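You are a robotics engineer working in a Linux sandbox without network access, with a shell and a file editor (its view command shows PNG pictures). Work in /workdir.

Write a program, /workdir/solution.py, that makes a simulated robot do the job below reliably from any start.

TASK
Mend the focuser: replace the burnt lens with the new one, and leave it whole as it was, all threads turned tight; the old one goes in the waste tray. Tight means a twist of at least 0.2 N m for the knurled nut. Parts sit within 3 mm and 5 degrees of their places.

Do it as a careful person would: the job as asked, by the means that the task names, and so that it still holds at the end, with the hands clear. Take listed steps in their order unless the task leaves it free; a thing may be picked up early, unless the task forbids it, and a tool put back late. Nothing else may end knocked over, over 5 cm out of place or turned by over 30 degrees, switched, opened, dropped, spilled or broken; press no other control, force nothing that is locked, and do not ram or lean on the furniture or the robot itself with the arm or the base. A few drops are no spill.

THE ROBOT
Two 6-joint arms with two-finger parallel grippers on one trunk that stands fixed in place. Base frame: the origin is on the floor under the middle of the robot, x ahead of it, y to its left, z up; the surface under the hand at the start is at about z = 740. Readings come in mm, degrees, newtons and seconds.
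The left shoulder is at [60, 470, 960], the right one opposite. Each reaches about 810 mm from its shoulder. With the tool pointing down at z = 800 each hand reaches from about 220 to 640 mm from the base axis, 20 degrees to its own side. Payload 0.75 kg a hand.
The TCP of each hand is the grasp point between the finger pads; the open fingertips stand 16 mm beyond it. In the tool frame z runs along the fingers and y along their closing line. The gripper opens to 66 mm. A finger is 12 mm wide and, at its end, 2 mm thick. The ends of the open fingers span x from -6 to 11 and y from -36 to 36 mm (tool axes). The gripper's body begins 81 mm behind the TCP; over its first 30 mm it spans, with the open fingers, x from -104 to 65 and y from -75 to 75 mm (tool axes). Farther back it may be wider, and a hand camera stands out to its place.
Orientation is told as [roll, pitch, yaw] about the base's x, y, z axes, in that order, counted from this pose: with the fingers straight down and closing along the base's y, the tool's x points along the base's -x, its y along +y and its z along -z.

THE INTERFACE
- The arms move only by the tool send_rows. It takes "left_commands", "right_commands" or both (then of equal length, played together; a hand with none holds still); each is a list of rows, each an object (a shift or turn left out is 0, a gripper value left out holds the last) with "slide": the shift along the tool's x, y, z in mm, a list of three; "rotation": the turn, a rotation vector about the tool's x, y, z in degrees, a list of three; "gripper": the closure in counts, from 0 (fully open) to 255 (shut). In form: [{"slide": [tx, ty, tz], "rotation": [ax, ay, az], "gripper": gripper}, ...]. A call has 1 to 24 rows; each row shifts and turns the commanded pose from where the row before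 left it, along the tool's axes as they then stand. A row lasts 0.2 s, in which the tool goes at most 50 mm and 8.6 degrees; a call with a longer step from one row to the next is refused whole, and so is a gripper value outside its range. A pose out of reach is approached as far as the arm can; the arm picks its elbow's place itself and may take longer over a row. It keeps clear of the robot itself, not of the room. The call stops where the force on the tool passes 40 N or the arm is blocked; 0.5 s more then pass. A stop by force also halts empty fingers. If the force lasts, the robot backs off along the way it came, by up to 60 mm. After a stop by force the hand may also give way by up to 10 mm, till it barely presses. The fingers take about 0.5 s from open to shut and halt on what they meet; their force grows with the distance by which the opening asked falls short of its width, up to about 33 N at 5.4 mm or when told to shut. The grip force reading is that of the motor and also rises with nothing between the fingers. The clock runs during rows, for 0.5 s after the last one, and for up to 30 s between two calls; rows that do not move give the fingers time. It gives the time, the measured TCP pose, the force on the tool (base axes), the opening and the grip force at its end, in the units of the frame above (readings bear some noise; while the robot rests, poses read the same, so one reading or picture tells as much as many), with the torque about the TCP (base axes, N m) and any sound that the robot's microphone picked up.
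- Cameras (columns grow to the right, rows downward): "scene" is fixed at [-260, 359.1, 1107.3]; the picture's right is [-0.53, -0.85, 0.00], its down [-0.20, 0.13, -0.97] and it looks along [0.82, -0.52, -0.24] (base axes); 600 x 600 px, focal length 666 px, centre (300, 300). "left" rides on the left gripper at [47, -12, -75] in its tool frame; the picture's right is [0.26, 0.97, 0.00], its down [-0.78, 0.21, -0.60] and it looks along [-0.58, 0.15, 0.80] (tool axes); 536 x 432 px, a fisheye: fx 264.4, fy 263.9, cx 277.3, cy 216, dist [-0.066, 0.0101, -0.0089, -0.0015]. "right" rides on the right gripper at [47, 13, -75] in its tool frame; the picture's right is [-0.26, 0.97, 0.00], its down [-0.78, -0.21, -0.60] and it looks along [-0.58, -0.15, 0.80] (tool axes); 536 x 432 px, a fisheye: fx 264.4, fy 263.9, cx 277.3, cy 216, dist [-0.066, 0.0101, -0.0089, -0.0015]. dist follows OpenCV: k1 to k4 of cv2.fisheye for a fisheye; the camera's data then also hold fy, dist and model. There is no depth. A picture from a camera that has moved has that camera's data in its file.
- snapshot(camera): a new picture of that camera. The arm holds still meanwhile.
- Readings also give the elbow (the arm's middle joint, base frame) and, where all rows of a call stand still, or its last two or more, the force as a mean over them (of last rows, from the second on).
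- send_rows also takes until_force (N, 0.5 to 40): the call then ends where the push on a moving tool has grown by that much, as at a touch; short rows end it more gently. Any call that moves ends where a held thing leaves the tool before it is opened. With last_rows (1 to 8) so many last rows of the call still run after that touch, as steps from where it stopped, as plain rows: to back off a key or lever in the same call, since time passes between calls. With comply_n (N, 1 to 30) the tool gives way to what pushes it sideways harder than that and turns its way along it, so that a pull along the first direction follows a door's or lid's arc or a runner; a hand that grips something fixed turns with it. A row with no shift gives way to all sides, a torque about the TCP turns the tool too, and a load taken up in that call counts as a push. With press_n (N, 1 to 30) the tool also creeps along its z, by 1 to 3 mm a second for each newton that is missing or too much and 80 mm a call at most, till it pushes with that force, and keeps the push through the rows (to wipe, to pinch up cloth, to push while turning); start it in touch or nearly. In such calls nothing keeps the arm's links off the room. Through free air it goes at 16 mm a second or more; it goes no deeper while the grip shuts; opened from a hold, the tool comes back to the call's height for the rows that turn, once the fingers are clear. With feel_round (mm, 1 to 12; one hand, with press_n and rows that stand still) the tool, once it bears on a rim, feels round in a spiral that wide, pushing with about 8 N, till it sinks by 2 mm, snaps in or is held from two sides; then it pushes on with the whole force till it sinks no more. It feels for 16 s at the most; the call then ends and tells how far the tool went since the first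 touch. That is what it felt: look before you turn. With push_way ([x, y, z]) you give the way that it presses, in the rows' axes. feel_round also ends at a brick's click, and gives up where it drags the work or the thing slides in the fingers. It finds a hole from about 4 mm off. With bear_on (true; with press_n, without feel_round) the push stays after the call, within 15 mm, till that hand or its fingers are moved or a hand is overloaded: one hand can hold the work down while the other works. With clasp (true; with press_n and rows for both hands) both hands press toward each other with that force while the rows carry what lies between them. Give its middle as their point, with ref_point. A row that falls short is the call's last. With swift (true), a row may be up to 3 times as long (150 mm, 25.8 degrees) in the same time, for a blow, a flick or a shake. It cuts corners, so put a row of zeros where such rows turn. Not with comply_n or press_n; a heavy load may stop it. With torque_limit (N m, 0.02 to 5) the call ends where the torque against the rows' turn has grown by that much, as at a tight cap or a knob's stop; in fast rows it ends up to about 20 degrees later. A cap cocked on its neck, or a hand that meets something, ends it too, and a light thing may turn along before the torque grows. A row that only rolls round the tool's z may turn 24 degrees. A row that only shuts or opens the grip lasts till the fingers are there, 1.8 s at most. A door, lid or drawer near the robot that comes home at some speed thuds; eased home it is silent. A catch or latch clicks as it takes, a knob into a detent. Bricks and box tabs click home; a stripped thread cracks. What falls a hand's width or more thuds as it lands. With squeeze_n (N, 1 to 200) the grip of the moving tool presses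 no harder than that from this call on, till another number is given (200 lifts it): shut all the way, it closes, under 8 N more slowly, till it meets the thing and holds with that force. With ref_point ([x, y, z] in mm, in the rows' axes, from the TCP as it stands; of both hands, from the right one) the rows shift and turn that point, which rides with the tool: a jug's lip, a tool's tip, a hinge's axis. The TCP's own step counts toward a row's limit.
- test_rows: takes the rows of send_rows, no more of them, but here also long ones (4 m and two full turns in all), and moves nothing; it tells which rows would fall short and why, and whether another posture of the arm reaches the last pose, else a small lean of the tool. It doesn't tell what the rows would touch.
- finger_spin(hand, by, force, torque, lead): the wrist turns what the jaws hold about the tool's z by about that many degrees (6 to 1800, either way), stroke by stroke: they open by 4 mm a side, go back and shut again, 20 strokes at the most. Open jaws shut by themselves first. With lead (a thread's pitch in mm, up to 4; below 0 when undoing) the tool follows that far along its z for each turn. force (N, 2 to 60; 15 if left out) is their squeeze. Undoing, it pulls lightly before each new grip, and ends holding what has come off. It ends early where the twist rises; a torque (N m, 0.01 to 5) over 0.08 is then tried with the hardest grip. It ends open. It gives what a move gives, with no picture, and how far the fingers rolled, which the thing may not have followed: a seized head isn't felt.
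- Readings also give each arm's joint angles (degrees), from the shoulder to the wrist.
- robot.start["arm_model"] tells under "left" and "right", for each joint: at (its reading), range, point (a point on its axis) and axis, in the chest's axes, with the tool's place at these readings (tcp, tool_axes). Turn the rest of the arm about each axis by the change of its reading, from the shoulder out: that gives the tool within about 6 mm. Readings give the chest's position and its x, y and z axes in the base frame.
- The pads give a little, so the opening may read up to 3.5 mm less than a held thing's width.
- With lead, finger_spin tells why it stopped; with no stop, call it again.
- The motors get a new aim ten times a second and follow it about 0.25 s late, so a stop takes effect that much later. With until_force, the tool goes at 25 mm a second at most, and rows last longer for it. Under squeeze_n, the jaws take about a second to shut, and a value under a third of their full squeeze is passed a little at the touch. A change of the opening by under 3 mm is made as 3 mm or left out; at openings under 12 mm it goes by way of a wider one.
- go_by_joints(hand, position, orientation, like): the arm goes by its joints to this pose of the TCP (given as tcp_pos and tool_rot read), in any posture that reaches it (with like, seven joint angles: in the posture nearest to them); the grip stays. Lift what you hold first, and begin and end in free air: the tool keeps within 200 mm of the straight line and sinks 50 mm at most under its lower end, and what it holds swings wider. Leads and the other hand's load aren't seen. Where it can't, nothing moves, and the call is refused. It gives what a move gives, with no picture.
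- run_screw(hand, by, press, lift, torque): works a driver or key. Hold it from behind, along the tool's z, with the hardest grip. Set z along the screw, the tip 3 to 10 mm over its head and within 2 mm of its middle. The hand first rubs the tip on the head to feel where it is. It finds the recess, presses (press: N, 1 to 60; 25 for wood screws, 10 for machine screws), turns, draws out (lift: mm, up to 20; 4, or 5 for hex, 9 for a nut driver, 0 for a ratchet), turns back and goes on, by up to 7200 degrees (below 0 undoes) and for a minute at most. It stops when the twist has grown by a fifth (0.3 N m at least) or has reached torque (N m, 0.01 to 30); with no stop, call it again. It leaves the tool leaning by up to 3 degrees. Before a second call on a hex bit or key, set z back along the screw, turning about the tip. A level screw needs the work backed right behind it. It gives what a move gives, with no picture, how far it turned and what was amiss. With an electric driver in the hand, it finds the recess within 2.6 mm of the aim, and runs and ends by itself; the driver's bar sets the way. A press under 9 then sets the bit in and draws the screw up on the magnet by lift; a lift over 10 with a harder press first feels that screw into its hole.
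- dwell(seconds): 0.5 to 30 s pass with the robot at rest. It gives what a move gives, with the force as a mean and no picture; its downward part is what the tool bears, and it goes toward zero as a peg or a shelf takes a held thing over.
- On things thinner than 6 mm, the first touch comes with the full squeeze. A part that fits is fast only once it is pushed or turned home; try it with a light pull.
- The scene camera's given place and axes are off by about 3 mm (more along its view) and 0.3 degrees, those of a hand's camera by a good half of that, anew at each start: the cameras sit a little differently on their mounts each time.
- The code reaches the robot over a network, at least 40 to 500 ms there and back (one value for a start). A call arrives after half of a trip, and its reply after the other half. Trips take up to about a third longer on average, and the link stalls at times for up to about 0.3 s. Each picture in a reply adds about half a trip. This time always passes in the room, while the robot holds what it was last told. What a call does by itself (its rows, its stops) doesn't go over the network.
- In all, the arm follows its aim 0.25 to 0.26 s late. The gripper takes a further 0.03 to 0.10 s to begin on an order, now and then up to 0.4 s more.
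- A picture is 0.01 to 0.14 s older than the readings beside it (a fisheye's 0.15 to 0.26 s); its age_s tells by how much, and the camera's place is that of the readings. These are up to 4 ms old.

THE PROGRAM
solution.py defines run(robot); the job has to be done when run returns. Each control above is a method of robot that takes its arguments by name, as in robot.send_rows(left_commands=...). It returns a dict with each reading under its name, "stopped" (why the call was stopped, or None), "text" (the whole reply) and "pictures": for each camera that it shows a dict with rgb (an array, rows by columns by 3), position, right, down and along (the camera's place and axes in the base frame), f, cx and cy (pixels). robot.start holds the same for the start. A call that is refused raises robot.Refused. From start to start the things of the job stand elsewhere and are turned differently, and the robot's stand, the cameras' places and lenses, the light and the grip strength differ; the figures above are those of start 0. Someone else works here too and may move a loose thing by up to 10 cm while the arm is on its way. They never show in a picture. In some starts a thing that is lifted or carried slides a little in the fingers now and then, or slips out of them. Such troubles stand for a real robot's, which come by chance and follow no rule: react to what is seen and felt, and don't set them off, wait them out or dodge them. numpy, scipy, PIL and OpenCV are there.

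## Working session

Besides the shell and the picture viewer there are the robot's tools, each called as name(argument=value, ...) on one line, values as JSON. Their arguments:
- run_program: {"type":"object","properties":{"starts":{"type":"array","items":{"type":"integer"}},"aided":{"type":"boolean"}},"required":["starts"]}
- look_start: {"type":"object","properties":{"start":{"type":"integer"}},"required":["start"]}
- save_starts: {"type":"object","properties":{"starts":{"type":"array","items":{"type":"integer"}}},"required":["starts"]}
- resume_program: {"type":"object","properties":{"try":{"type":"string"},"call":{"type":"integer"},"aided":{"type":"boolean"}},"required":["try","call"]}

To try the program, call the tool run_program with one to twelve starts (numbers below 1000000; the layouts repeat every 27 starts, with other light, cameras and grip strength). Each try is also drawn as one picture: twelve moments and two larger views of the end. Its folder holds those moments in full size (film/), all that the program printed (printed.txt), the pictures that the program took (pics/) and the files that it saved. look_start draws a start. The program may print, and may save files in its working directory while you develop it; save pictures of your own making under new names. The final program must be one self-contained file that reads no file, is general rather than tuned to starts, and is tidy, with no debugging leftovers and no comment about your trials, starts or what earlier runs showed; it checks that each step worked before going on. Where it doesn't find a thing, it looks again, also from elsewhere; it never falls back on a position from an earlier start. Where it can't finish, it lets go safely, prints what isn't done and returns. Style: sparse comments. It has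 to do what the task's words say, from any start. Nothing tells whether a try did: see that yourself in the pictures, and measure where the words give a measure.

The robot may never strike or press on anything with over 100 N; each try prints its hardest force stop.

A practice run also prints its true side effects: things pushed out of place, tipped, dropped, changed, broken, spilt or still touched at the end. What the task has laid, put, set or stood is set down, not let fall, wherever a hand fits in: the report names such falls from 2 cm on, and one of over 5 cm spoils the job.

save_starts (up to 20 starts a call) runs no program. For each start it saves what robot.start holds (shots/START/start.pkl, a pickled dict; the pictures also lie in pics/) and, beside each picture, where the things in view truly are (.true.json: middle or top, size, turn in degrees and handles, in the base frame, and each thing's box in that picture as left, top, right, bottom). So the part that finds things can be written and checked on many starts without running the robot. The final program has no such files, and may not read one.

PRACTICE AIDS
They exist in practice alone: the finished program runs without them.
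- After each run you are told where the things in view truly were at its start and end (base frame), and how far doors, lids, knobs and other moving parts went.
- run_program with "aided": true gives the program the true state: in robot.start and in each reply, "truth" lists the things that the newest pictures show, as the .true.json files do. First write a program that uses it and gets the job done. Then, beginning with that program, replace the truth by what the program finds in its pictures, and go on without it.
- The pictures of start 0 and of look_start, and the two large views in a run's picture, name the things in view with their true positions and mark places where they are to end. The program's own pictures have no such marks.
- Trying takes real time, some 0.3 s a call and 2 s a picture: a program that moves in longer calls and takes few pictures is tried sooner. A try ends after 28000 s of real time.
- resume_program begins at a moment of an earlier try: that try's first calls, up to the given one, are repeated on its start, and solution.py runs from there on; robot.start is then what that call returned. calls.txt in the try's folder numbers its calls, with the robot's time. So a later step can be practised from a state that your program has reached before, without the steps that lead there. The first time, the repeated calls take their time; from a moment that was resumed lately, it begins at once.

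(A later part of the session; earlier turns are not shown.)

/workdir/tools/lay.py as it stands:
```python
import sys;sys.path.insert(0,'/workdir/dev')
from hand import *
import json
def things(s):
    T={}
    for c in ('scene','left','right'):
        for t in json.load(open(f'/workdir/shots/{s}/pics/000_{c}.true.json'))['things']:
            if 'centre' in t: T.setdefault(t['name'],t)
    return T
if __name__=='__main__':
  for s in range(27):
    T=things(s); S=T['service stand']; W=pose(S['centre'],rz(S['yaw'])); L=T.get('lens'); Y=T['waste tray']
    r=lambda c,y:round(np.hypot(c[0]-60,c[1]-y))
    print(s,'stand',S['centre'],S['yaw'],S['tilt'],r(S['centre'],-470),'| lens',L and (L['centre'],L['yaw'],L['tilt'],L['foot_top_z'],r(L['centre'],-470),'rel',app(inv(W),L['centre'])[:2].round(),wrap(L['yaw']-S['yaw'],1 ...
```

```bash
cd /workdir; cat tmp/common.py; cat tools/wedge.py; ls tmp tools runs | head -150; python3 tools/lay.py 2>/dev/null | head -40
```

```text
from job import *
def tr(name): return [t for t in LAST['d']['truth'] if t['name']==name and 'centre' in t]
def rel():
    S,L=tr('service stand'),tr('lens')
    if not S or not L: return 'S',S and S[0]['centre'],'L',L and L[0]['centre']
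    S,L=S[0],L[0]; W=pose(S['centre'],rz(S['yaw']))
    return 'S',[int(c) for c in S['centre']],int(S['yaw']),S['tilt'],'L',app(inv(W),L['centre'])[:2].round(),[int(c) for c in L['foot_top_z']],int(wrap(L['yaw']-S['yaw'],180)),L['tilt']
def begin(robot):
    j=Job(robot); h=j.right
    T={t['name']:t for t in robot.start['truth'] if 'centre' in t}
    P=lambda n:pose(T[n]['centre'][:2]+[740],rz(T[n]['yaw']))
    j.stand=P('service stand'); j.tray=P('waste tray'); c=np.array(T['service stand']['centre'])
    j.left.move(tool_at([300,350,1030],0))
    j.calibrate()
    off=(app(j.stand,[0,0,57])-c)*[1,1,0]
    L=(tr('lens') or [T['lens']])[0]; u=rz(L['yaw'])[:,0]; u=u*np.sign(u@(np.array(L['centre'])-c))
    W=pose(np.array(L['centre'])+off-[0,0,8],expm(np.cross([0,0,1],unit((c-L['centre'])*[1,1,0]))*np.radians(L['tilt']))@rz(heading(u)))
    print('begin',*rel())
    return j,h,W
def poke(j,h,p,width=0,room=6):
    best=None
    for yaw,lean,tip in product(range(0,360,15),(0,-10,10,-20,20,-30,30),(0,-10,10,-20,20)):
        G=pinch(p,yaw,lean,tip); cost=abs(lean)+abs(tip)*1.2
        if best and cost>=best[0]: continue
        if clearance(app(G,hull_points(h.side,width)),stack_blocks(j.stand))<room: continue
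        q=h.posture(G); 
        if q is None or h.posture(raised(G,40)) is None: continue
        cost+=abs(q[5])*.05
        if not best or cost<best[0]: best=cost,G,(yaw,lean,tip)
    return best
def hold_stand(j,h,x=0):
    seat=pose([x,0,SEAT['white']]); gs=[g for lean in (0,15,-15,30,-30) for g in plate_grasps(lean)]
    for k in range(0,len(gs),2):
        g=j.choose(h,j.stand@seat,gs[k:k+2],66,('stand',),spare=0,rise=50)
        if g is not None: break
    h.grip(66); j.visit_stand(h,pose([0,0,135])@g)
    h.move(raised(j.stand@seat@g,8),step=12,still=2); j.see_stand(h.look())
    h.settle(j.stand@seat@g,.8,1.5,.8); print('held',k,h.grip(0),*rel())
def apart(a,A,wa,b,B,wb):
    P,Q=app(A,np.vstack([hull_points(a.side,wa),ARM])),app(B,np.vstack([hull_points(b.side,wb),ARM]))
    return np.linalg.norm(P[:,None]-Q,axis=2).min()
ARM=np.array([(x,y,z) for x in (-35,35) for y in (-35,35) for z in (-110,-150,-190)],float)
def left_hold(j):
    h=j.left; opts=[]
    for lean,tip,c in product(range(-50,51,10),range(-20,21,10),(1,-1)):
        G=j.stand@pinch([4*np.sign(lean)*c,0,SEAT['white']+3+abs(lean)/20],90-90*c,lean,tip)
        q=h.posture(G)
        if q is None or h.posture(raised(G,40)@pose([0,0,-30])) is None: continue
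        opts.append((abs(lean)+abs(tip)*2.5+abs(q[5])*.1,(lean,tip,c),G))
    if not opts: print('no left hold'); return False
    _,o,G=min(opts,key=lambda o:o[0]); print('left',o)
    A=raised(G,40)@pose([0,0,-30]); h.move(j.within(h,raised(A,60))); h.move(A,still=2); j.align(h,j.stand_solids(),j.stand)
    h.move(raised(G,22)@pose([0,0,-8]),step=10,still=2); j.align(h,j.stand_solids(),j.stand); h.move(G,step=8); h.settle(G,1,2,1); print('left',h.grip(0),*rel())
    return True
def stylus(p,way,lean,tip=0):
    """The shut fingers with their lower corner at p, leaning toward the heading way."""
    return pose(p,rz(way+180)@DOWN@expm([np.radians(tip),0,0])@expm([0,-np.radians(lean),0]))@pose([-7.75,0,-TIP])
def hook(j,h,W,lean=27):
    S=plate_model('lens'); hid=[([prism(box(87,62),0,18,DARK,DARK)],j.stand)]
    way0=heading(app(W,[46,0,0])-j.stand[:3,3])
    for dw in (0,15,-15,30,-30,45,-45,60,-60):
        way=way0+dw; at=lambda W:stylus(app(W,[46,0,13.6]),way,lean)@pose([-.3,0,0])
        G=at(W)
        if h.posture(G) is not None and h.posture(raised(G,45)) is not None and h.posture(pose(rz(way)[:,0]*50)@G) is not None: break
    else: print('no hook'); return
    print('way',round(way0),dw,G[:3,0],G[:3,2],'room',clearance(app(G,hull_points('right',0)),stack_blocks(j.stand)),apart(h,G,0,j.left,j.left.pose,48))
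    h.grip(30); j.travel(h,raised(G,45)); W,sc=locate(h.look(),S,W,[8,8,3,.1,.1,.1],15,name='lens',hidden=hid)
    h.move(raised(at(W),16),step=8,still=2); W,sc=locate(h.look(),S,W,[4,4,3,.1,.1,.1],8,name='lens',hidden=hid); h.grip(0)
    G=at(W); h.settle(raised(G,8),.6,3,1); h.look()
    m=h.lower(raised(G,-14),2.5,2.); print('met',m,round(sc,2),h.error(G)[0],h.force,*rel()); h.look()
    return way
def boss_grip(j,h,W):
    S=plate_model('lens'); hid=[([prism(box(87,62),0,18,DARK,DARK)],j.stand)]
    def grasp(W,t,a,b):
        return pose(app(W,[46,0,12]),rz(yaw_of(W)+90+t)@DOWN@expm(np.radians([a,0,0]))@expm(np.radians([0,b,0])))@pose([-3,0,-TIP])
    def cost(o):
        G=grasp(W,*o); room=clearance(app(G,hull_points('right',32)),stack_blocks(j.stand))
        out=G[:3,1]*np.sign(G[:3,1]@W[:3,0])
        c=abs(wrap(o[0],180))*.3+abs(o[1])*.8+abs(o[2])*.5+max(0,12-room)*3+(50 if out[2]>-.1 else 0)
        if c>80: return 1e3,room
        q=h.posture(G); ok=q is not None and h.posture(raised(G,45)) is not None
        return c+(abs(q[5])*.02 if ok else 1e3),room
    o=min(product([a+b for a in (0,180) for b in (-40,-20,0,20,40)],(-16,-8,8,16),(-30,-20,-10,0,10,20,30)),key=cost); print('grasp',o,cost(o))
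    G=grasp(W,*o); h.grip(32); j.travel(h,raised(G,45)); W,sc=locate(h.look(),S,W,[8,8,3,.1,.1,.1],15,name='lens',hidden=hid)
    h.move(raised(grasp(W,*o),14),step=8,still=2); W,sc=locate(h.look(),S,W,[4,4,3,.1,.1,.1],8,name='lens',hidden=hid)
    G=grasp(W,*o); h.settle(raised(G,10),side=1,up=4,turn=1)
    m=h.lower(raised(G,-14),2,1.8); h.relax(); print('met',m,h.error(G)[0],'grip',h.grip(0),*rel())
    return W
def shift(j,h,W,goal):
    hold_stand(j,h); held=inv(h.pose)@j.stand; L=inv(j.stand)@W
    T=goal@inv(on_table(j.stand))@h.pose; ok=h.haul(T); print('haul',ok,h.error(T),h.force,*rel())
    h.relax(); h.relax(); j.stand=h.pose@held; h.grip(66); h.move(raised(h.pose,50),step=10,still=2)
    v=h.look(); print(j.see_stand(v,20,(10,10,2,.02,.02,.1)),j.stand[:3,3],yaw_of(j.stand),*rel())
    return j.stand@L
def track(j,off):
    S,L=tr('service stand')[0],tr('lens')[0]; c=np.array(S['centre'])
    j.stand=pose(np.r_[c[:2]+off[:2],740+c[2]-797],rz(S['yaw'])); u=rz(L['yaw'])[:,0]; u=u*np.sign(u@(np.array(L['centre'])-c))
    return pose(np.array(L['centre'])+off-[0,0,8],rz(heading(u))),L['foot_top_z'][1]
def short():
    r=rel(); return 'S z%d t%d L %s top%d y%d t%d'%(r[1][2]-797,r[3],r[5].astype(int),r[6][1]-740,r[7],r[8])

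def boss_grip2(j,h,W,leans=(12,18)):
    S=plate_model('lens'); hid=[([prism(box(87,62),0,18,DARK,DARK)],j.stand)]
    def grasp(W,t,a,b):
        return pose(app(W,[37.4,0,12]),rz(yaw_of(W)+90)@expm([0,0,np.radians(t)])@DOWN@expm(np.radians([a*np.sign(np.cos(np.radians(t)))*-1,0,0]))@expm(np.radians([0,b,0])))@pose([-3,-13*np.sign(np.cos(np.radians(t))),-TIP])
    def cost(o):
        G=grasp(W,*o); room=clearance(app(G,hull_points('right',32)),stack_blocks(j.stand))
        c=abs(wrap(o[0],180))*.3+abs(o[1])*.3+abs(o[2])*.5+max(0,20-room)*3
        q=h.posture(G); ok=q is not None and h.posture(raised(G,60)) is not None
        return c+(abs(q[5])*.02 if ok else 1e3),room
    o=min(product([a+b for a in (0,180) for b in (-40,-20,0,20,40)],leans,(-30,-20,-10,0,10,20,30)),key=cost)
    G=grasp(W,*o); print('grasp',o,np.round(cost(o)),app(inv(W),app(G,[[3,16,TIP],[3,-16,TIP]])).round().tolist())
    h.grip(32); j.travel(h,raised(G,45)); W,sc=locate(h.look(),S,W,[8,8,3,.1,.1,.1],15,name='lens',hidden=hid)
    h.move(raised(grasp(W,*o),16),step=8,still=2); W,sc=locate(h.look(),S,W,[4,4,3,.1,.1,.1],8,name='lens',hidden=hid)
    G=grasp(W,*o); h.settle(raised(G,10),side=1,up=4,turn=1)
    m=h.lower(G,2,1.8); print('met',m,round(sc,2),'boss z %.1f'%(app(W,[46,0,16])[2]-740),h.error(G)[0],'grip',h.grip(0),short())
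    return W
import sys;sys.path.insert(0,'/workdir/tools')
from lay import *
ims=[]
for s in (0,1,3,5,9,15,16,17,21,25,13,26):
    T=things(s); S=T['service stand']; c=np.array(S['centre'][:2]); im=np.full((400,400,3),255,np.uint8); k=1.1
    px=lambda P:np.round(np.c_[200-(P[:,1]-c[1])*k,200-(P[:,0]-c[0])*k]).astype(np.int32)
    def poly(t,xy,col,th=1): cv2.polylines(im,[px(app(pose(t['centre'],rz(t['yaw'])),ring(xy,0)))],True,col,th,cv2.LINE_AA)
    poly(S,box(85,60),(0,0,0)); poly(S,OUT,(0,0,255)); L=T['lens']; poly(L,OUT,(0,150,0),2)
    for x in (-46,46): poly(L,circle(8.6,x),(0,150,0))
    poly(L,circle(19.6),(0,150,0)); poly(T['waste tray'],box(95,60),(0,128,255))
    for r in (500,585): cv2.polylines(im,[px(circle(r,60,-470,200))],True,(255,0,0))
    cv2.putText(im,'%d stand tilt %d lens tilt %d z %d'%(s,S['tilt'],L['tilt'],L['centre'][2]),(5,15),0,.5,(0,0,0)); ims.append(im)
cv2.imwrite('tmp/a.png',np.vstack([np.hstack(ims[i:i+4]) for i in range(0,12,4)]))
runs:
002_start1
004_start4
005_start20
005_start4
006_start4
006_start7
007_start7
008_start7
009_start7
010_start7
011_start7
012_start7
013_start7
014_start0
014_start1
014_start15
014_start17
014_start21
014_start25
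015_start0
015_start1
015_start15
015_start21
015_start25
015_start9
016_start0
016_start1
016_start15
016_start17
016_start21
017_start0
018_start0
018_start15
018_start17
018_start21
019_start16
019_start25
019_start5
020_start16
020_start25
021_start23
021_start4
022_start0
022_start17
022_start21
022_start25
022_start5
022_start9
023_start0
023_start17
023_start21
023_start25
024_start16
024_start25
024_start5
025_start0
025_start21
026_start0
026_start21
027_start0
027_start16
027_start21
027_start25
027_start5
028_start0
028_start15
028_start21
028_start25
028_start5
029_start27
029_start28
029_start29
029_start30
029_start31
029_start32
029_start33
029_start34
029_start35
030_start36
030_start37
030_start38
030_start40
030_start42
030_start43
030_start44
030_start45
030_start48
030_start51
030_start52
030_start53
031_start58
031_start62
031_start65
031_start80
032_start58
032_start80
033_start104
033_start105
033_start107
033_start85
033_start91
033_start94

tmp:
__pycache__
a.png
b0.png
b1.png
b15.png
b17.png
b2.png
b21.png
b25.png
b9.png
common.py
crop.png
d1
d2
fits.pkl
free0.png
free1.png
free10.png
free11.png
free12.png
free13.png
free14.png
free15.png
free16.png
free17.png
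free18.png
free19.png
free2.png
free20.png
free21.png
free22.png
free23.png
free24.png
free25.png
free26.png
free3.png
free4.png
free5.png
free6.png
free7.png
free8.png
free9.png
in0.pkl
in1.pkl
in2.pkl
0 stand [530.0, -252.0, 805.0] -89.0 5 518 | lens ([492.0, -330.0, 752.0], -43.0, 10, [740.0, 764.0], 454, 'rel', array([ 77., -39.]), 46.0) | tray [397.0, 6.0] 107.0 583 573
1 stand [525.0, -254.0, 807.0] -55.0 8 513 | lens ([585.0, -302.0, 748.0], -68.0, 0, [740.0, 756.0], 551, 'rel', array([74., 22.]), -13.0) | tray [410.0, -64.0] -178.0 536 638
2 stand [457.0, -66.0, 797.0] -54.0 0 566 | lens ([644.0, -437.0, 748.0], -85.0, 0, [740.0, 756.0], 585, 'rel', array([410., -67.]), -31.0) | tray [560.0, 180.0] -90.0 820 578
3 stand [493.0, -136.0, 804.0] -16.0 8 547 | lens ([515.0, -236.0, 748.0], -59.0, 0, [740.0, 756.0], 512, 'rel', array([ 49., -90.]), -43.0) | tray [572.0, 118.0] -39.0 780 621
4 stand [468.0, -157.0, 797.0] -120.0 0 514 | lens ([438.0, -326.0, 748.0], -88.0, 0, [740.0, 756.0], 404, 'rel', array([161.,  59.]), 32.0) | tray [510.0, 180.0] -90.0 791 535
5 stand [545.0, -122.0, 801.0] -77.0 3 597 | lens ([519.0, -185.0, 756.0], -114.0, 8, [739.0, 772.0], 540, 'rel', array([ 56., -40.]), -37.0) | tray [560.0, 330.0] -90.0 943 519
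6 stand [529.0, -147.0, 797.0] -133.0 0 569 | lens ([514.0, -348.0, 748.0], -88.0, 0, [740.0, 756.0], 470, 'rel', array([157., 126.]), 45.0) | tray [510.0, 180.0] -90.0 791 535
7 stand [484.0, -212.0, 797.0] -39.0 0 496 | lens ([623.0, -283.0, 748.0], -72.0, 0, [740.0, 756.0], 593, 'rel', array([153.,  32.]), -33.0) | tray [510.0, 180.0] -90.0 791 535
8 stand [465.0, 53.0, 797.0] -66.0 0 661 | lens ([649.0, -141.0, 748.0], -68.0, 0, [740.0, 756.0], 675, 'rel', array([252.,  89.]), -2.0) | tray [510.0, 280.0] -90.0 875 488
9 stand [465.0, -44.0, 797.0] -138.0 0 588 | lens ([383.0, -102.0, 751.0], -96.0, 5, [739.0, 763.0], 490, 'rel', array([100., -12.]), 42.0) | tray [501.0, 202.0] -20.0 804 516
10 stand [486.0, -269.0, 797.0] -153.0 0 471 | lens ([376.0, -443.0, 748.0], 44.0, 0, [740.0, 756.0], 317, 'rel', array([177., 105.]), 17.0) | tray [510.0, 130.0] -90.0 750 564
11 stand [496.0, -114.0, 797.0] -27.0 0 563 | lens ([686.0, -358.0, 748.0], -69.0, 0, [740.0, 756.0], 636, 'rel', array([ 280., -131.]), -42.0) | tray [560.0, 180.0] -90.0 820 578
12 stand [377.0, -162.0, 797.0] -27.0 0 442 | lens ([597.0, -252.0, 748.0], -70.0, 0, [740.0, 756.0], 580, 'rel', array([237.,  20.]), -43.0) | tray [564.0, 84.0] 154.0 749 635
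13 stand [505.0, -114.0, 797.0] -111.0 0 570 | lens ([391.0, -155.0, 748.0], -79.0, 0, [740.0, 756.0], 457, 'rel', array([ 79., -92.]), 32.0) | tray [455.0, 162.0] -80.0 745 501
14 stand [490.0, -66.0, 797.0] -96.0 0 590 | lens ([536.0, -308.0, 748.0], -106.0, 0, [740.0, 756.0], 503, 'rel', array([236.,  71.]), -10.0) | tray [610.0, 230.0] -90.0 890 600
15 stand [496.0, -287.0, 797.0] -86.0 0 473 | lens ([566.0, -350.0, 751.0], -75.0, 6, [739.0, 764.0], 520, 'rel', array([68., 65.]), 11.0) | tray [569.0, 13.0] -95.0 702 684
16 stand [427.0, -105.0, 797.0] -12.0 0 518 | lens ([522.0, -95.0, 749.0], -58.0, 3, [739.0, 759.0], 595, 'rel', array([91., 30.]), -46.0) | tray [521.0, 115.0] 125.0 745 582
17 stand [517.0, -183.0, 797.0] -23.0 0 540 | lens ([607.0, -190.0, 750.0], -68.0, 5, [739.0, 761.0], 614, 'rel', array([86., 29.]), -45.0) | tray [510.0, 180.0] -90.0 791 535
18 stand [413.0, 18.0, 797.0] -45.0 0 602 | lens ([606.0, -375.0, 748.0], -87.0, 0, [740.0, 756.0], 554, 'rel', array([ 414., -141.]), -42.0) | tray [510.0, 280.0] -90.0 875 488
19 stand [461.0, -69.0, 797.0] -69.0 0 567 | lens ([673.0, -340.0, 748.0], -69.0, 0, [740.0, 756.0], 627, 'rel', array([329., 101.]), 0.0) | tray [510.0, 180.0] -90.0 791 535
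20 stand [403.0, -197.0, 797.0] -30.0 0 438 | lens ([606.0, -332.0, 748.0], -74.0, 0, [740.0, 756.0], 563, 'rel', array([243., -15.]), -44.0) | tray [510.0, 180.0] -90.0 791 535
21 stand [535.0, -231.0, 800.0] -74.0 3 532 | lens ([495.0, -298.0, 754.0], -104.0, 6, [740.0, 769.0], 468, 'rel', array([ 53., -57.]), -30.0) | tray [505.0, -17.0] 167.0 635 660
22 stand [450.0, -100.0, 797.0] -90.0 0 538 | lens ([512.0, -298.0, 748.0], -62.0, 0, [740.0, 756.0], 484, 'rel', array([198.,  62.]), 28.0) | tray [510.0, 280.0] -90.0 875 488
23 stand [463.0, -232.0, 797.0] -74.0 0 468 | lens ([584.0, -411.0, 748.0], -86.0, 0, [740.0, 756.0], 527, 'rel', array([205.,  67.]), -12.0) | tray [510.0, 180.0] -90.0 791 535
24 stand [350.0, 11.0, 797.0] -41.0 0 562 | lens ([624.0, -334.0, 748.0], -70.0, 0, [740.0, 756.0], 580, 'rel', array([433., -81.]), -29.0) | tray [510.0, 230.0] -90.0 832 510
25 stand [408.0, -119.0, 799.0] -63.0 3 494 | lens ([470.0, -163.0, 753.0], -74.0, 6, [739.0, 767.0], 512, 'rel', array([67., 35.]), -11.0) | tray [458.0, 160.0] -59.0 745 504
26 stand [373.0, -84.0, 797.0] -15.0 0 497 | lens ([499.0, -144.0, 748.0], -56.0, 0, [740.0, 756.0], 547, 'rel', array([137., -25.]), -41.0) | tray [492.0, 181.0] 40.0 781 520
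```

```bash
cd /workdir; cat tools/fits.py | head -30; tail -30 runs/033_start107/printed.txt; ls runs/033_start107; python3 tools/fits.py 033_start107 3 1 101-106
```

```text
import sys;sys.path.insert(0,'/workdir/dev')
from hand import *
# usage: fits.py run cols scale n n n...   (a-b ranges allowed)
L=pickle.load(open('runs/%s/log.pkl'%sys.argv[1],'rb')); cols=int(sys.argv[2]); sc=float(sys.argv[3])
ns=[]; crop=None; raw=False
for a in sys.argv[4:]:
    if a=='raw': raw=True
    elif ',' in a: crop=[int(x) for x in a.split(',')]
    else: ns+=list(range(int(a.split('-')[0]),int(a.split('-')[-1])+1))
looks={l[4]['n']:l for l in L if l[0]=='look'}; ims=[]
for n in ns:
    if n not in looks: continue
    fs=[l for l in L if l[0]=='fit' and l[1]==n]
    im=draw(View(looks[n][3]),[] if raw else [f[5] for f in fs],sc,crop).copy()
    cv2.putText(im,'%d %s '%(n,looks[n][2])+' '.join('%s %.2f'%(f[2],f[4]) for f in fs[:4]),(4,14),0,.5,(0,0,255),1); ims.append(im)
while len(ims)%cols: ims.append(ims[0]*0)
cv2.imwrite('tmp/a.png',np.vstack([np.hstack(ims[i:i+cols]) for i in range(0,len(ims),cols)]))
TROUBLE the burnt slipped out of the fingers
TROUBLE a place is out of reach
TROUBLE the burnt lens could not be picked up
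TROUBLE the burnt lens cannot be taken where it lies
TROUBLE a place is out of reach
Not done: a place is out of reach
calls.txt
film
film.png
log.pkl
notes.txt
pics
printed.txt
solution.py
```

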